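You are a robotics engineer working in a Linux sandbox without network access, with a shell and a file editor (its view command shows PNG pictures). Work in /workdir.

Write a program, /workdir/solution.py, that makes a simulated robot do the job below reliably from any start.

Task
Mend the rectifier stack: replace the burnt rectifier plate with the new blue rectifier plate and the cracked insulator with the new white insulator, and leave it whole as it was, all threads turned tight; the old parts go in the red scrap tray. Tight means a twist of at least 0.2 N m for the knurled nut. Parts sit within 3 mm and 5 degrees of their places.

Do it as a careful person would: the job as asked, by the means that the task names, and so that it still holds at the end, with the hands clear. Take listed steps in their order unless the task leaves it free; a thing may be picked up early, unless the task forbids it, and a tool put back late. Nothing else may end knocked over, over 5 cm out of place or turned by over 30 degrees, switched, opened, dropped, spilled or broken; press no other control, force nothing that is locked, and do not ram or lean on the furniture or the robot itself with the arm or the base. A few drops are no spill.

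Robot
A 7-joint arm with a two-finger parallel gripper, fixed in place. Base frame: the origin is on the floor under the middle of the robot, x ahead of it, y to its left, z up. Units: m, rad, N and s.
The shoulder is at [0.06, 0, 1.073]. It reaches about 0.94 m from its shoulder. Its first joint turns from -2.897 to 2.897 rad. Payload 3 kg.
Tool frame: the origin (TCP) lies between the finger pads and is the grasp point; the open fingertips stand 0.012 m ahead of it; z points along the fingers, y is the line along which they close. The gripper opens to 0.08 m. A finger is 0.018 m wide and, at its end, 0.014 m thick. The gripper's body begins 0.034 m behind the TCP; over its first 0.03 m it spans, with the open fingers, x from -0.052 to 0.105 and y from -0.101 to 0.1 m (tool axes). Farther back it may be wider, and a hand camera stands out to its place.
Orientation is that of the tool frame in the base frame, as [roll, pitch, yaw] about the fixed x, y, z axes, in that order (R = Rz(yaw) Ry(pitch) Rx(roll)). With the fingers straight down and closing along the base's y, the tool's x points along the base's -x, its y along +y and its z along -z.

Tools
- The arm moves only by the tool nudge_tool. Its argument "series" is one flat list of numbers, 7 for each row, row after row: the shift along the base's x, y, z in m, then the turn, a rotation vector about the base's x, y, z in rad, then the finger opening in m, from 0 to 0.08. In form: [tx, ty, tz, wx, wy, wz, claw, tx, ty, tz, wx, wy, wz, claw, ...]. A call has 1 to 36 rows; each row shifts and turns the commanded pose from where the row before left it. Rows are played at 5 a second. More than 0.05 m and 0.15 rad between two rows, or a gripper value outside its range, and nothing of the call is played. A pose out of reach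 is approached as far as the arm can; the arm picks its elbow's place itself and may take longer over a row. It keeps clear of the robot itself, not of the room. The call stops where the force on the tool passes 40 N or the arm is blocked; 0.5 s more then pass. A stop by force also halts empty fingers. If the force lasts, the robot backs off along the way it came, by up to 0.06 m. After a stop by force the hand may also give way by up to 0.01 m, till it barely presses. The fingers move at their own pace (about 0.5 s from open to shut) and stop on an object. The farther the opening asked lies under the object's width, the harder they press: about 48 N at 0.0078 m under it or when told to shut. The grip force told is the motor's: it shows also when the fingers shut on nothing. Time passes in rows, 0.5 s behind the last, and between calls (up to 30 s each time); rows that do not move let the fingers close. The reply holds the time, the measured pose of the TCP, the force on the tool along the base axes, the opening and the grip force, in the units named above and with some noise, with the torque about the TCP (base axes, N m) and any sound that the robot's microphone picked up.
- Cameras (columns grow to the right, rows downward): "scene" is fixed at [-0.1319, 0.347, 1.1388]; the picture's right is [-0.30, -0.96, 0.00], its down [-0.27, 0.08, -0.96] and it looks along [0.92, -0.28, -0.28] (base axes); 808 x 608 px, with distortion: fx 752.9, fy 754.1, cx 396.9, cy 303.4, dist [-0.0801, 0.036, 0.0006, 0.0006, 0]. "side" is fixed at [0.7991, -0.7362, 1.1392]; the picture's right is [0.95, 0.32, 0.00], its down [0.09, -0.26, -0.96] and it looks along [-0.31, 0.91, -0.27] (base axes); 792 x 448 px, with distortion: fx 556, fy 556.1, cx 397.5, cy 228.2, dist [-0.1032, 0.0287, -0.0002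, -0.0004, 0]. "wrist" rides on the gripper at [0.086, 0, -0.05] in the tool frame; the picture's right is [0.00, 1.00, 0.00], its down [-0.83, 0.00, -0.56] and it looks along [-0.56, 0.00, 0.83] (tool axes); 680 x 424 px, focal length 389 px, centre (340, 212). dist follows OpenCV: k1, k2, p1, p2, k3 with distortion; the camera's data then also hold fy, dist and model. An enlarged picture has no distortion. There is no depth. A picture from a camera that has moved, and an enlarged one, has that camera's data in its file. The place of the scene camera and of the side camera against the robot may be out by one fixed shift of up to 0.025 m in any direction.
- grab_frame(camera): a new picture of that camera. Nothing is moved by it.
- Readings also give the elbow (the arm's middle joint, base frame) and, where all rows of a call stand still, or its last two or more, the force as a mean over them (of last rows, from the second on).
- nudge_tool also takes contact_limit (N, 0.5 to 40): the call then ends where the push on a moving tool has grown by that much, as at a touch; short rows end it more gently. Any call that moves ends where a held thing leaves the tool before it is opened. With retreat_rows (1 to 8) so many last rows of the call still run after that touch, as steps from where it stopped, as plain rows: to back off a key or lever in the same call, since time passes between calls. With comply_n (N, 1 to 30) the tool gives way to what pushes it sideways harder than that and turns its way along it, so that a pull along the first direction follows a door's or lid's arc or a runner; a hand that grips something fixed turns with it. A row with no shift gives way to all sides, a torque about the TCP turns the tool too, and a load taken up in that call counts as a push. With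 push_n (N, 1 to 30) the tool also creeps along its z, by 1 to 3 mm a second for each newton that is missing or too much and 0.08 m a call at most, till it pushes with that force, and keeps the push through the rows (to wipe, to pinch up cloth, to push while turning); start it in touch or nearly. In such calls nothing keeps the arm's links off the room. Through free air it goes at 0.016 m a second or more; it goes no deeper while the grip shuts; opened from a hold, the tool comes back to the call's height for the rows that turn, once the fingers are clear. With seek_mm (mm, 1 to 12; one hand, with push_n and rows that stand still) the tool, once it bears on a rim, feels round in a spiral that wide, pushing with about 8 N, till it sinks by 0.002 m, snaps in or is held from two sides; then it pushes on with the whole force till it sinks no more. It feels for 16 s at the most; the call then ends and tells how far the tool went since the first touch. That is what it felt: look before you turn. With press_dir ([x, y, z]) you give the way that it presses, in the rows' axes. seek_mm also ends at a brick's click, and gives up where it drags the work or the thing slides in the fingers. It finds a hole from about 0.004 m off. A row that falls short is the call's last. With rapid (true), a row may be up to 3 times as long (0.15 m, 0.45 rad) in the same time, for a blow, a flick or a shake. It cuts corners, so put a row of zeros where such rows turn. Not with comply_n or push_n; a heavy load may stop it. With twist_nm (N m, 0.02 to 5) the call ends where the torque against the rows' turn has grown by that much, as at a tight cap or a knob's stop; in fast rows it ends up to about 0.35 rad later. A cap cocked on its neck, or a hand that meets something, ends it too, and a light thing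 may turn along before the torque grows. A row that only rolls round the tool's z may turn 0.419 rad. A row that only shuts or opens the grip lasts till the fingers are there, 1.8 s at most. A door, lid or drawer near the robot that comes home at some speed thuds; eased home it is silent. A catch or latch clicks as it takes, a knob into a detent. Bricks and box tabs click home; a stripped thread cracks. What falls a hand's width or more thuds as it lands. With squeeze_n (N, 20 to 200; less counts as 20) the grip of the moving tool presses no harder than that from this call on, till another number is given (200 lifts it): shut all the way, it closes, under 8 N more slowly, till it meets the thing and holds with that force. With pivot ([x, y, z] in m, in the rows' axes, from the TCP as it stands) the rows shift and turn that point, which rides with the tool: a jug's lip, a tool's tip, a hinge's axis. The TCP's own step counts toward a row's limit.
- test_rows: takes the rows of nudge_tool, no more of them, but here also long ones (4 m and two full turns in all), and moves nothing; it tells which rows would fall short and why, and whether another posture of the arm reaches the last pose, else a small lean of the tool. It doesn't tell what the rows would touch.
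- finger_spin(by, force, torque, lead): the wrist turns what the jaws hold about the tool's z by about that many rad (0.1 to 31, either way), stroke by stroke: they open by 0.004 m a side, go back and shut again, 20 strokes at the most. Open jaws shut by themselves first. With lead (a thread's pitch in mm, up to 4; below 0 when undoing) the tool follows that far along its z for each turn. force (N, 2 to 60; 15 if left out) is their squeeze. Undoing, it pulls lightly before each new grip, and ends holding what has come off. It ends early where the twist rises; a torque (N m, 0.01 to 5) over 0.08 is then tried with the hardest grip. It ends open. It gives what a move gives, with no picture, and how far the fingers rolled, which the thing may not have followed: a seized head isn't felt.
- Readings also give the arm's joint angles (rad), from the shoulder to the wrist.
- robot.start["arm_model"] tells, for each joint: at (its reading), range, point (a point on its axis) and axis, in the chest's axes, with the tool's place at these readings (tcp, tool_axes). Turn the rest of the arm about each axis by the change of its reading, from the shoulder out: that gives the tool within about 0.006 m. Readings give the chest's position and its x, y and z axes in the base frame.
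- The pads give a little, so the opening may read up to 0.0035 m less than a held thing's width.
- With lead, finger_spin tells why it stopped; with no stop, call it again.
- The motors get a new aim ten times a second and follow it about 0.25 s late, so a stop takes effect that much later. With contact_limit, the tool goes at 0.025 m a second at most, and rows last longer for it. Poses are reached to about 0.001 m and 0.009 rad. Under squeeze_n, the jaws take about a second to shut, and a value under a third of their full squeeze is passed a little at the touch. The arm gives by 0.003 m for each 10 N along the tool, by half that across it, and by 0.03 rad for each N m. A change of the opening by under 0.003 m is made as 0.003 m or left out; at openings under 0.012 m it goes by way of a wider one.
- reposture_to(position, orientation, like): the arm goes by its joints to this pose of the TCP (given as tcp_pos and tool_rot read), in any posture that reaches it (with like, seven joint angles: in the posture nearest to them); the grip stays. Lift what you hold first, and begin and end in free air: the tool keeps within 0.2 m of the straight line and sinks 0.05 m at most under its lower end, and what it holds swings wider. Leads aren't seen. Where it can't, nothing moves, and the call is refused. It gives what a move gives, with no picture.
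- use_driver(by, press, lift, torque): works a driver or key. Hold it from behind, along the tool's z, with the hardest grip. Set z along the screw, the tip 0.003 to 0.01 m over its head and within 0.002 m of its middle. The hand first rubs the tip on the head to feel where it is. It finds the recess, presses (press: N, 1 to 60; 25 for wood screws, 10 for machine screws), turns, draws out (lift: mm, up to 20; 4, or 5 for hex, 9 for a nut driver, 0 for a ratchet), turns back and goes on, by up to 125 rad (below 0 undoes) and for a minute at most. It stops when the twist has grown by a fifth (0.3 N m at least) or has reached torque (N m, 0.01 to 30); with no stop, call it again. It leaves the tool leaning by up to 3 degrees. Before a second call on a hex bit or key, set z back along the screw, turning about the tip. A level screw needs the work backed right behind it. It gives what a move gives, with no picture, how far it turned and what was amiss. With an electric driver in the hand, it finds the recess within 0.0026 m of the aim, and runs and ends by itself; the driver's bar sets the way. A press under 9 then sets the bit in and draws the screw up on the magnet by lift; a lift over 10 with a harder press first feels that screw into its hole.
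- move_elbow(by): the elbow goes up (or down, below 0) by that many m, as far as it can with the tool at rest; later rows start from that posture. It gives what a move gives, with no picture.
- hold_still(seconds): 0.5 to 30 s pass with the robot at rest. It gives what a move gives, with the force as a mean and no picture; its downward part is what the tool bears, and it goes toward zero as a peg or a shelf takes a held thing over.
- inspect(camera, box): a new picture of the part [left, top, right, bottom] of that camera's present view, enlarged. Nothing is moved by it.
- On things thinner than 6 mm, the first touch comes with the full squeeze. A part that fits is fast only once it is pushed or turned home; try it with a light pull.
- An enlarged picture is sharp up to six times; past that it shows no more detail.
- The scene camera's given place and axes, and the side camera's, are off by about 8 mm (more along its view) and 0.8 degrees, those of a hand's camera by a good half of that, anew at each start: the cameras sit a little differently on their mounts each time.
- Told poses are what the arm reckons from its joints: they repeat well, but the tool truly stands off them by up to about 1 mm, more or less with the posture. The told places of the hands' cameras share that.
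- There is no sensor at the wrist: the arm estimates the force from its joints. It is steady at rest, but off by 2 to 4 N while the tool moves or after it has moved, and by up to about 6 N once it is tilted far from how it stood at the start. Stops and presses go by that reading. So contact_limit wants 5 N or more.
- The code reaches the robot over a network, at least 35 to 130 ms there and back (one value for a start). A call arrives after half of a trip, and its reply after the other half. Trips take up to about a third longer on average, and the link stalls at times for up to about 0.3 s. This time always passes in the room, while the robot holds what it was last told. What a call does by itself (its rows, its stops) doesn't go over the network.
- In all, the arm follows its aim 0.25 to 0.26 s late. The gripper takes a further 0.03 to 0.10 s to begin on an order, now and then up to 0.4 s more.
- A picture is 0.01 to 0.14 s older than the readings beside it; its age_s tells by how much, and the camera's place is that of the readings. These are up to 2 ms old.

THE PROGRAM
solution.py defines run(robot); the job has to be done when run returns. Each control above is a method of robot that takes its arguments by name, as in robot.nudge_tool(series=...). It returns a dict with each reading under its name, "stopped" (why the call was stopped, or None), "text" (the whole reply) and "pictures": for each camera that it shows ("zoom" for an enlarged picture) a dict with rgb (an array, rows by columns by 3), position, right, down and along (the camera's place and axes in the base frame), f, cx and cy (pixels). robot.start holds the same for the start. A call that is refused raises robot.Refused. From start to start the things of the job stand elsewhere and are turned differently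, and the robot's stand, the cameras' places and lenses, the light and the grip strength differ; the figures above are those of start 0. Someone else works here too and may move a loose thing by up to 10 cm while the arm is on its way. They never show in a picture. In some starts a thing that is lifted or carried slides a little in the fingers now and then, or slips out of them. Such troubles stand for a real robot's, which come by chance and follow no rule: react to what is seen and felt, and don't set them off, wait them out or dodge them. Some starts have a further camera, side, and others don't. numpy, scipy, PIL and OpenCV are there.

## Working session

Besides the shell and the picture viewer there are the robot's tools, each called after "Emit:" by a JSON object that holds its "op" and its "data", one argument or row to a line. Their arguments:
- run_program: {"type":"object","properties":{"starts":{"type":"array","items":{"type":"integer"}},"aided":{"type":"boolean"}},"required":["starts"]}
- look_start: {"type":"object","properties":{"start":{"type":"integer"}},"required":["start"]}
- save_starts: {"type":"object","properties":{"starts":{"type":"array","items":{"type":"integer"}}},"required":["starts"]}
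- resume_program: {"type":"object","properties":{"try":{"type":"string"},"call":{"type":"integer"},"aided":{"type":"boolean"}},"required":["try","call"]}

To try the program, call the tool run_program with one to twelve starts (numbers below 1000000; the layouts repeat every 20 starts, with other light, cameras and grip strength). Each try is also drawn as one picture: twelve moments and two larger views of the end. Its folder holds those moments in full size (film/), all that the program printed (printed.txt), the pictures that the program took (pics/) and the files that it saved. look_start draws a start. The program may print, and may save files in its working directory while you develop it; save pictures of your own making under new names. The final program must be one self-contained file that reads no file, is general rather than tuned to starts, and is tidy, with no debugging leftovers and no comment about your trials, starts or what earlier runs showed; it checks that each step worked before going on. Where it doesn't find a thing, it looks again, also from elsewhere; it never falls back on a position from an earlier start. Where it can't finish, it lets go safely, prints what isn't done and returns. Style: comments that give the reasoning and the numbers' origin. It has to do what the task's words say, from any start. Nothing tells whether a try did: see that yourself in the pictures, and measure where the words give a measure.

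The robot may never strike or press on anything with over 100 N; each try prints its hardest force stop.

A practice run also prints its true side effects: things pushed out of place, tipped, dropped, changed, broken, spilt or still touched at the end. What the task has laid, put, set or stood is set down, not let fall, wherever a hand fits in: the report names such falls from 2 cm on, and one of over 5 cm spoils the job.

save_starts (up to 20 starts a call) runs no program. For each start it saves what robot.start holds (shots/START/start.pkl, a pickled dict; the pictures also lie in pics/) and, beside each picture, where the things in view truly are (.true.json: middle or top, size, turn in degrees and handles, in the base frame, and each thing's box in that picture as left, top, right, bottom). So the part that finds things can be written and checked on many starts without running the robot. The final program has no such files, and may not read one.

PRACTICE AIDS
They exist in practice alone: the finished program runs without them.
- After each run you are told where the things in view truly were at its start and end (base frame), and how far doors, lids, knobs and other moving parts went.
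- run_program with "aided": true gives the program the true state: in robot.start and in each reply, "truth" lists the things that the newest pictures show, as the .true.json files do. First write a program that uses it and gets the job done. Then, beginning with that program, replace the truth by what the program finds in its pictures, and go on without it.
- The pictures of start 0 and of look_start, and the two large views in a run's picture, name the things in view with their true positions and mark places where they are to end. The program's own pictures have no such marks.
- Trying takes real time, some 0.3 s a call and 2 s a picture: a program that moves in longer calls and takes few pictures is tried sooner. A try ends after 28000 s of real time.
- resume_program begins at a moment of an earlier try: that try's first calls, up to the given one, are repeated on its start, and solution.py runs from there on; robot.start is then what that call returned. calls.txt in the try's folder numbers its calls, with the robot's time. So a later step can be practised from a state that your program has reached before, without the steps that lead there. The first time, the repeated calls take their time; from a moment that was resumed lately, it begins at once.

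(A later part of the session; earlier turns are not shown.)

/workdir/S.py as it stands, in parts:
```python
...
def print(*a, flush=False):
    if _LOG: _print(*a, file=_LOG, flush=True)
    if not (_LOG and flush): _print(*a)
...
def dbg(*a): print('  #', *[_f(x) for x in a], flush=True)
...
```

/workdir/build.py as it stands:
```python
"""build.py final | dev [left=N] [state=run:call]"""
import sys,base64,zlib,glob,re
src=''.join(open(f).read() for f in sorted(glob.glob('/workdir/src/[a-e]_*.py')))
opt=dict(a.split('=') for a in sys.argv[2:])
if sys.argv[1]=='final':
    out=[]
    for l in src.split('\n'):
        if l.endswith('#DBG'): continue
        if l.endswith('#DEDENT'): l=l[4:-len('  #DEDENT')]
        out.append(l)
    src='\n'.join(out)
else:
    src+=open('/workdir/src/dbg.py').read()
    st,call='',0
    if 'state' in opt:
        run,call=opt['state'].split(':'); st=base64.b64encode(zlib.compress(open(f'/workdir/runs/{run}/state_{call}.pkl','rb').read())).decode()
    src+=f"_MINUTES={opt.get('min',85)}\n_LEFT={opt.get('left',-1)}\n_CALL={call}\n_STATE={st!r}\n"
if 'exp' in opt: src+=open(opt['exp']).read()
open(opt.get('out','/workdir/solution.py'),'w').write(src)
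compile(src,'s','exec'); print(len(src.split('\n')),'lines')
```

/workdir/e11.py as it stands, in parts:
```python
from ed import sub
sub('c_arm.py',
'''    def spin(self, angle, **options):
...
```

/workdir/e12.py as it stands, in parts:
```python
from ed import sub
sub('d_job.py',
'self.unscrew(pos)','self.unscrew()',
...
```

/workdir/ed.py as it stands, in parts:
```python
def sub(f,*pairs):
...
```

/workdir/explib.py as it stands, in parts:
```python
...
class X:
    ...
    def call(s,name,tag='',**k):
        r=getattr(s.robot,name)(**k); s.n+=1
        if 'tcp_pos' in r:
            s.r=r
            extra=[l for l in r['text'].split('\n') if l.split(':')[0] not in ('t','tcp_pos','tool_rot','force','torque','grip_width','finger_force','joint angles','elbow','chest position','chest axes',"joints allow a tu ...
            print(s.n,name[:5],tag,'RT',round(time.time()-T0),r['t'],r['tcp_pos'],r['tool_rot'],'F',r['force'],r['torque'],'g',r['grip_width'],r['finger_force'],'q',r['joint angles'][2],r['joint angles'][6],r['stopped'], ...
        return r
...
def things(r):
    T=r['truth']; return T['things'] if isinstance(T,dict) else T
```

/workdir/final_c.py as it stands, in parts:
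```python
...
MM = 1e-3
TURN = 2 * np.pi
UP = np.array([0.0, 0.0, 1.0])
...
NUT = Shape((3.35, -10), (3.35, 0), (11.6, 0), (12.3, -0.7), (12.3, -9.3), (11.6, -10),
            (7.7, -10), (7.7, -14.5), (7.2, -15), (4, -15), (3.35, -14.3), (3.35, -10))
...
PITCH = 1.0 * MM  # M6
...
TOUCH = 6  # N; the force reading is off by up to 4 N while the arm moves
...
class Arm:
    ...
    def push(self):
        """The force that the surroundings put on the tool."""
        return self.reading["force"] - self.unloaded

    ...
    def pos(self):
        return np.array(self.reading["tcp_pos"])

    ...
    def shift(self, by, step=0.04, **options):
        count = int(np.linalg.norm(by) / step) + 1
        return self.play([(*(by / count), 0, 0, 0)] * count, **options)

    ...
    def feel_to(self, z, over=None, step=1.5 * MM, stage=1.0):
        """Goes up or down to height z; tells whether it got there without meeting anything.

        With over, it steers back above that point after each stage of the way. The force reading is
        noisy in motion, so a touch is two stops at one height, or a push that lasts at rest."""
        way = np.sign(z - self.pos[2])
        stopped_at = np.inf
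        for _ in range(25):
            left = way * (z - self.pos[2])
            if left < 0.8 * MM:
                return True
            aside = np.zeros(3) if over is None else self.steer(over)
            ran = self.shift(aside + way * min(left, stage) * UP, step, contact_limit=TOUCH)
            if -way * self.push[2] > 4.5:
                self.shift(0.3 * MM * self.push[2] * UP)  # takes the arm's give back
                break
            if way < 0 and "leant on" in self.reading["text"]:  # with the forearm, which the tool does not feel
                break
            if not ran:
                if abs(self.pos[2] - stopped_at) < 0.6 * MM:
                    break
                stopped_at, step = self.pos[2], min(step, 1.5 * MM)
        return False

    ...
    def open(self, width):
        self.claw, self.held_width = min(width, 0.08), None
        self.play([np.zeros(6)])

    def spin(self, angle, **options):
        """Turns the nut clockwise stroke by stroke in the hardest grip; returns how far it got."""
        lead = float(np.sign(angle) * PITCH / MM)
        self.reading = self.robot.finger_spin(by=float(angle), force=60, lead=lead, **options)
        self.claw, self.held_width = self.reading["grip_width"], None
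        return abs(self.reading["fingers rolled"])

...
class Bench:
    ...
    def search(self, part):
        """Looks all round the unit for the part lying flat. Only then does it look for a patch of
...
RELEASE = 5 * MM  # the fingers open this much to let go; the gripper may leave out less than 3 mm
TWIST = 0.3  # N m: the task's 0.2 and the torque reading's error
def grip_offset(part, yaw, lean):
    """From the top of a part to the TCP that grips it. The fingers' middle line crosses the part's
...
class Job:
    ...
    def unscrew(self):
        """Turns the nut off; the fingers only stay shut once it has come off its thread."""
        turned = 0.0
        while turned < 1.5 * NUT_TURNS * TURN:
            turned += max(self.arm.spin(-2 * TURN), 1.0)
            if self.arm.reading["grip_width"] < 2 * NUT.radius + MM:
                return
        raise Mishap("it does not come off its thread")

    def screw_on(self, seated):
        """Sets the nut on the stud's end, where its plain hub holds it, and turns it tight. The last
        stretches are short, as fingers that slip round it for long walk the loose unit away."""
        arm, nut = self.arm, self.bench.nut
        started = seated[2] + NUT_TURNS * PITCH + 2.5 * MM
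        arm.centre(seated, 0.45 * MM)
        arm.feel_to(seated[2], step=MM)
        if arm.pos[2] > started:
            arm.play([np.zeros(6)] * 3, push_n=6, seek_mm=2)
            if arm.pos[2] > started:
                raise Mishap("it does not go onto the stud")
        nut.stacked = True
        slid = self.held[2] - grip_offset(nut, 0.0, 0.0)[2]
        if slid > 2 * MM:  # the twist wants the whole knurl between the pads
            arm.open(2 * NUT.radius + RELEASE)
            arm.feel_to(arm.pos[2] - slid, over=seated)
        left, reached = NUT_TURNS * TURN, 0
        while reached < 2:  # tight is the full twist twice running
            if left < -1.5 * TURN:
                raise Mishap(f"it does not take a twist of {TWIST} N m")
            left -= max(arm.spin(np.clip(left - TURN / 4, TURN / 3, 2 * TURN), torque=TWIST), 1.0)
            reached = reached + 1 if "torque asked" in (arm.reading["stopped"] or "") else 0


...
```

View /workdir/v/a.png

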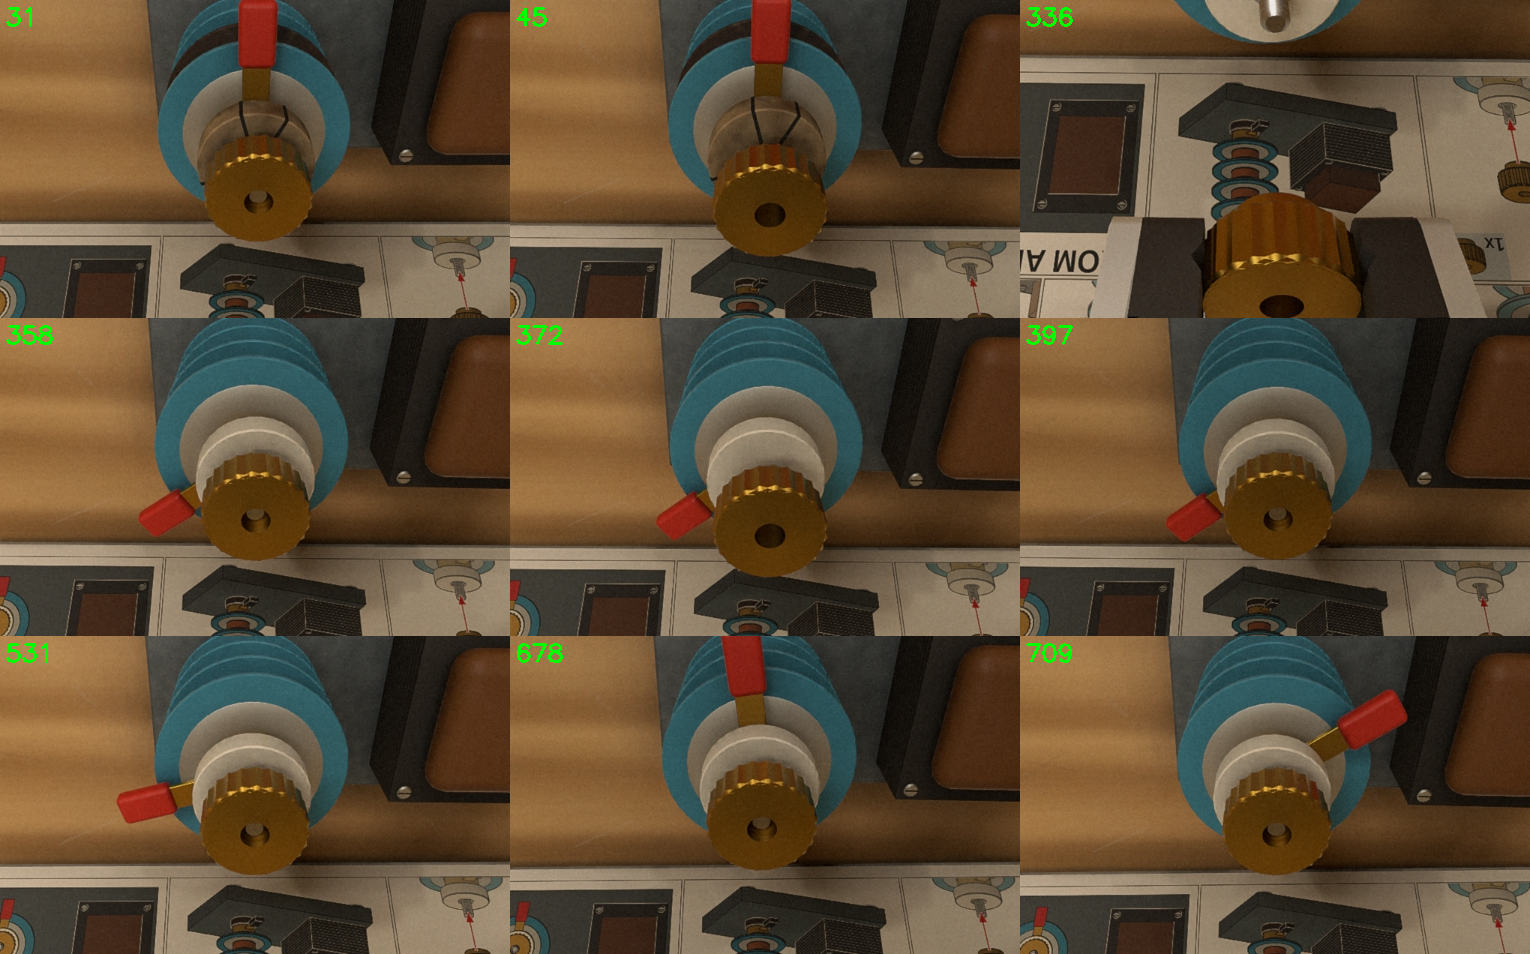

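```bash
cd /workdir && cat explib.py > solution.py && cat >> solution.py <<'E'
def run(robot):
    x=X(robot); print(robot.start['tcp_pos'],robot.start['force'],robot.start['grip_width'])
    def look():
        r=robot.grab_frame(camera='wrist'); print([(t['name'],t.get('centre'),t.get('yaw')) for t in things(r) if t['name'] in('knurled nut','red terminal lug','cracked insulator')])
    look()
    for by in (-12.566,-12.566,12.566):
        x.call('finger_spin',str(by),by=by,force=60,lead=float(np.sign(by)),**({'torque':0.3} if by>0 else {})); look()
E
```

```text
(no output)
```

Emit:
{"op": "resume_program", "data": {
  "try": "028_start8307",
  "call": 35,
  "aided": true
}}

```text
start 8307: the program ran to its end; ended at 211 s after 7 calls; force stops 0; side effects: none; picture: runs/029_start8307/film.png
truly, at the start (base frame, m): black terminal lug middle [0.701, 0.114, 0.772], turned -135.0 degrees; blue rectifier plate middle [0.711, 0.124, 0.78], turned -45.0 degrees; copper spacer middle [0.711, 0.124, 0.789], turned -45.0 degrees; blue rectifier plate middle [0.711, 0.124, 0.797], turned -45.0 degrees; copper spacer middle [0.711, 0.124, 0.806], turned -45.0 degrees; blue rectifier plate middle [0.611, 0.29, 0.744], turned -26.0 degrees; copper spacer middle [0.711, 0.124, 0.823], turned -45.0 degrees; blue rectifier plate middle [0.711, 0.124, 0.831], turned -45.0 degrees; red terminal lug middle [0.701, 0.114, 0.84], turned -135.0 degrees; white insulator middle [0.583, 0.217, 0.744], turned 16.0 degrees; knurled nut middle [0.711, 0.124, 0.859], turned -45.0 degrees; burnt rectifier plate middle [0.711, 0.124, 0.814], turned -45.0 degrees; cracked insulator middle [0.711, 0.124, 0.848], turned -45.0 degrees; scrap top [0.603, 0.063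, 0.744], turned -138.0 degrees
truly, at the end (base frame, m): black terminal lug middle [0.701, 0.114, 0.772], turned -135.0 degrees; blue rectifier plate middle [0.71, 0.124, 0.78], turned -45.0 degrees; copper spacer middle [0.71, 0.124, 0.789], turned -45.0 degrees; blue rectifier plate middle [0.71, 0.124, 0.797], turned -45.0 degrees; copper spacer middle [0.71, 0.124, 0.806], turned -45.0 degrees; blue rectifier plate middle [0.611, 0.29, 0.744], turned -26.0 degrees; copper spacer middle [0.71, 0.124, 0.823], turned -45.0 degrees; blue rectifier plate middle [0.71, 0.124, 0.831], turned -45.0 degrees; red terminal lug middle [0.701, 0.114, 0.84], turned -135.0 degrees; white insulator middle [0.583, 0.217, 0.744], turned 16.0 degrees; knurled nut middle [0.71, 0.124, 0.861], turned -46.0 degrees; burnt rectifier plate middle [0.71, 0.124, 0.814], turned -45.0 degrees; cracked insulator middle [0.71, 0.124, 0.848], turned -45.0 degrees; scrap top [0.603, 0.063, 0.744], turned -138.0 degrees; grey power unit middle [0.682, 0.152, 0.802], turned -45.0 degrees; red scrap tray middle [0.603, 0.063, 0.754], turned -138.0 degrees
[0.7094, 0.1243, 0.8663] [1.1, 1.4, 2.7] 0.0372
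[('red terminal lug', [0.701, 0.114, 0.84], -135.0), ('knurled nut', [0.711, 0.124, 0.859], -45.0), ('cracked insulator', [0.711, 0.124, 0.848], -45.0)]
1 finge -12.566 RT 172 105.9 [0.7099, 0.1237, 0.8705] [-3.131, -0.005, 0.799] F [1.0, 0.5, 1.5] [-0.16, 0.19, 0.14] g 0.0381 0.1 q 0.55 -3.494 None ['mean force: [0.94, 0.52, 1.49]', 'fingers rolled: -12.566', 'strokes: 5']
[('red terminal lug', [0.701, 0.114, 0.84], -135.0), ('knurled nut', [0.711, 0.124, 0.861], -45.0), ('cracked insulator', [0.711, 0.124, 0.848], -45.0)]
2 finge -12.566 RT 411 167.9 [0.7095, 0.123, 0.8748] [-3.14, 0.002, 0.803] F [-0.3, 1.5, 0.8] [-0.14, -0.08, -0.05] g 0.0381 0.0 q 0.665 -3.431 None ['mean force: [-0.26, 1.52, 0.77]', 'fingers rolled: -12.566', 'strokes: 5']
[('red terminal lug', [0.701, 0.114, 0.839], -135.0), ('knurled nut', [0.71, 0.124, 0.863], -45.0), ('cracked insulator', [0.71, 0.124, 0.847], -45.0)]
3 finge 12.566 RT 562 211.1 [0.7093, 0.1229, 0.8716] [3.14, -0.009, -2.346] F [1.3, 3.0, 0.8] [-0.43, 0.11, 0.09] g 0.0381 0.2 q 0.148 -0.534 None ['mean force: [1.37, 3.11, 0.15]', 'fingers rolled: 12.566', 'strokes: 5']
[('red terminal lug', [0.701, 0.114, 0.84], -135.0), ('knurled nut', [0.71, 0.124, 0.861], -46.0), ('cracked insulator', [0.71, 0.124, 0.848], -45.0)]
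```

```bash
cd /workdir && sed -n 30,66p runs/028_start8104/calls.txt | tr '\n' ';' | sed 's/ s nudge_tool//g'; echo; cat > t40.py <<'E'
import re,sys,numpy as np
np.set_printoptions(precision=1,suppress=True,linewidth=200)
def nums(s): return np.array(re.findall(r'-?\d+\.?\d*',s),float)
for run in sys.argv[1:]:
    L=[l for l in open(f'runs/{run}/log.txt').read().split('\n') if '-> (' in l]
    up=[];dn=[];st=0
    for l in L:
        d=nums(re.search(r' d\((.*?)\)',l)[1]); F=nums(re.search(r' F\((.*?)\)',l)[1])
        if 'conta' in l and d[2]>8: up.append(F[2]); st+='TOUCH' in l
        if 'conta' in l and d[2]<-15 and 'TOUCH' not in l: dn.append(F[2])
    print(run[9:],'up',np.array(up),'stops',st,'down %.1f sd %.1f max %.1f'%(np.mean(dn),np.std(dn),max(dn)))
E
python t40.py $(ls runs | grep -E '^(023|026)_')
```

```text
30 40.6;31 40.7 s inspect;32 42.4;33 45.4;34 46.7;35 99.5 s finger_spin;36 161.0 s finger_spin;37 222.6 s finger_spin;38 240.4 s finger_spin;39 241.2;40 242.6;41 243.4;42 244.8;43 245.6;44 251.9;45 252.0 s inspect;46 253.6;47 256.2;48 257.4;49 308.2 s finger_spin;50 309.0;51 310.4;52 312.1;53 312.2 s grab_frame;54 313.0;55 318.4;56 319.2;57 320.0;58 322.0;59 323.7;60 325.1;61 326.1;62 328.2;63 329.0;64 329.1 s inspect;65 331.0;66 331.1 s grab_frame;
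301 up [-0.5 -0.1  0.4 -0.9 -1.2 -0.2 -1.8  1.   0.4 -0.4 -0.5 -0.2 -0.8] stops 1 down 0.5 sd 0.9 max 2.1
303 up [-0.4 -0.2 -1.6  0.  -1.1 -0.2 -1.5 -1.3  0.  -0.7 -0.8 -2.3] stops 0 down 1.3 sd 0.9 max 3.2
304 up [-1.1 -1.7 -1.  -0.2 -1.7  0.4 -1.1 -0.4 -0.9 -0.3 -1.9 -2. ] stops 0 down 0.2 sd 0.6 max 1.3
306 up [ 0.6 -0.7 -0.6 -0.9 -1.1 -2.7 -1.5  0.1  0.2 -0.6  1.7  0. ] stops 0 down -0.0 sd 1.0 max 2.2
307 up [-1.2 -1.  -1.7 -0.6 -1.7 -0.2 -1.7 -1.4 -0.3 -0.8  0.  -1.3 -0.8] stops 1 down 1.0 sd 0.8 max 3.0
309 up [-0.6 -0.4 -0.8  0.1 -0.5 -1.8 -1.4  0.7 -1.2 -1.8 -0.6 -0.6] stops 0 down 0.1 sd 0.7 max 1.6
310 up [-0.5 -0.9 -0.1  0.2  0.1  1.5  0.5 -0.9  0.   0.5  0.1  1.4] stops 0 down 1.6 sd 0.5 max 2.7
313 up [-1.2 -0.4 -2.2 -0.4 -1.9 -0.3  0.3 -0.6  0.7 -1.1 -0.5  0.6] stops 0 down 0.8 sd 1.1 max 3.1
314 up [-1.  -1.7 -2.7 -1.  -1.2 -1.3 -1.5 -0.5 -0.5  0.1  0.1 -1.5] stops 0 down -0.9 sd 0.8 max 0.3
315 up [-2.8 -1.6 -1.3 -1.5 -1.7 -2.2 -2.9 -1.7 -2.4 -0.7 -0.8 -2.  -1.9 -1.6] stops 0 down 0.2 sd 0.8 max 2.2
318 up [-1.8 -0.9 -2.1 -1.8 -2.9 -1.7 -2.6 -0.6 -0.8 -1.  -1.1 -1.7 -1.6] stops 1 down 0.8 sd 1.0 max 2.5
319 up [-1.4 -2.  -1.4 -1.5 -0.7 -1.3 -0.6 -2.3  0.   0.3 -0.3 -2.8 -2.2 -0.8 -0.9 -0.9 -2.1  0.5] stops 0 down -0.2 sd 0.7 max 1.3
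4729 up [-2.6 -2.3 -1.  -2.1 -1.8 -1.1 -2.8 -1.4 -4.1 -3.5 -2.6 -1.7 -2.7] stops 3 down 0.5 sd 0.7 max 1.7
6001 up [-2.2 -2.4 -1.4 -2.1 -1.9 -2.3 -1.8 -1.7 -2.  -1.4 -0.2 -0.7] stops 0 down -1.0 sd 0.6 max 0.5
6103 up [-0.9 -0.5 -0.5 -1.  -0.9 -1.5  0.2 -0.1 -1.2 -1.3  0.4  0.1 -1.4] stops 1 down 0.3 sd 0.9 max 2.1
6210 up [-0.6 -0.5 -1.1 -1.7 -1.1 -2.1 -0.8 -1.  -0.9 -1.9 -2.3 -1.7 -1.  -0.4] stops 2 down 0.5 sd 0.9 max 3.0
6313 up [-2.2 -1.3 -0.9 -1.2 -1.2 -2.1 -2.4 -1.6 -1.  -1.5 -1.9 -0.7] stops 0 down -0.1 sd 0.6 max 1.4
6414 up [-3.5 -2.2 -2.  -2.2 -2.7 -2.2 -2.1 -1.4 -1.2 -1.6 -2.8 -1.1] stops 0 down -0.8 sd 0.8 max 0.5
6515 up [-3.6 -3.2 -2.7 -2.8 -2.7 -1.8 -2.9 -0.9 -0.6 -2.4 -1.6 -1.8] stops 1 down -0.6 sd 0.7 max 1.0
6618 up [-2.2 -0.6 -1.3 -1.3 -2.9 -2.7 -1.  -1.3 -0.9 -1.4 -1.3 -1.8] stops 0 down 1.2 sd 0.9 max 2.7
6719 up [-0.5 -1.1 -0.9  1.5  0.   0.   0.9  0.5  0.8  0.8  0.7  0. ] stops 0 down 0.8 sd 0.7 max 2.1
6802 up [-1.8 -1.   0.  -2.3 -0.8 -2.1  0.2 -1.2 -2.  -2.4 -1.4 -2.8 -1.5] stops 1 down 1.4 sd 0.7 max 3.1
6906 up [-0.9  0.2  0.4 -0.5 -1.3 -1.1 -0.3 -1.3 -1.3 -0.6 -0.7 -0.7 -1.7 -1.9 -0.8 -1.4 -1.2 -0.3] stops 0 down -0.0 sd 0.6 max 1.2
7011 up [-1.7 -1.1 -2.7 -2.4 -2.2 -1.2 -1.4 -1.  -1.7 -1.  -2.9 -1.3] stops 0 down 0.6 sd 0.8 max 2.8
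```

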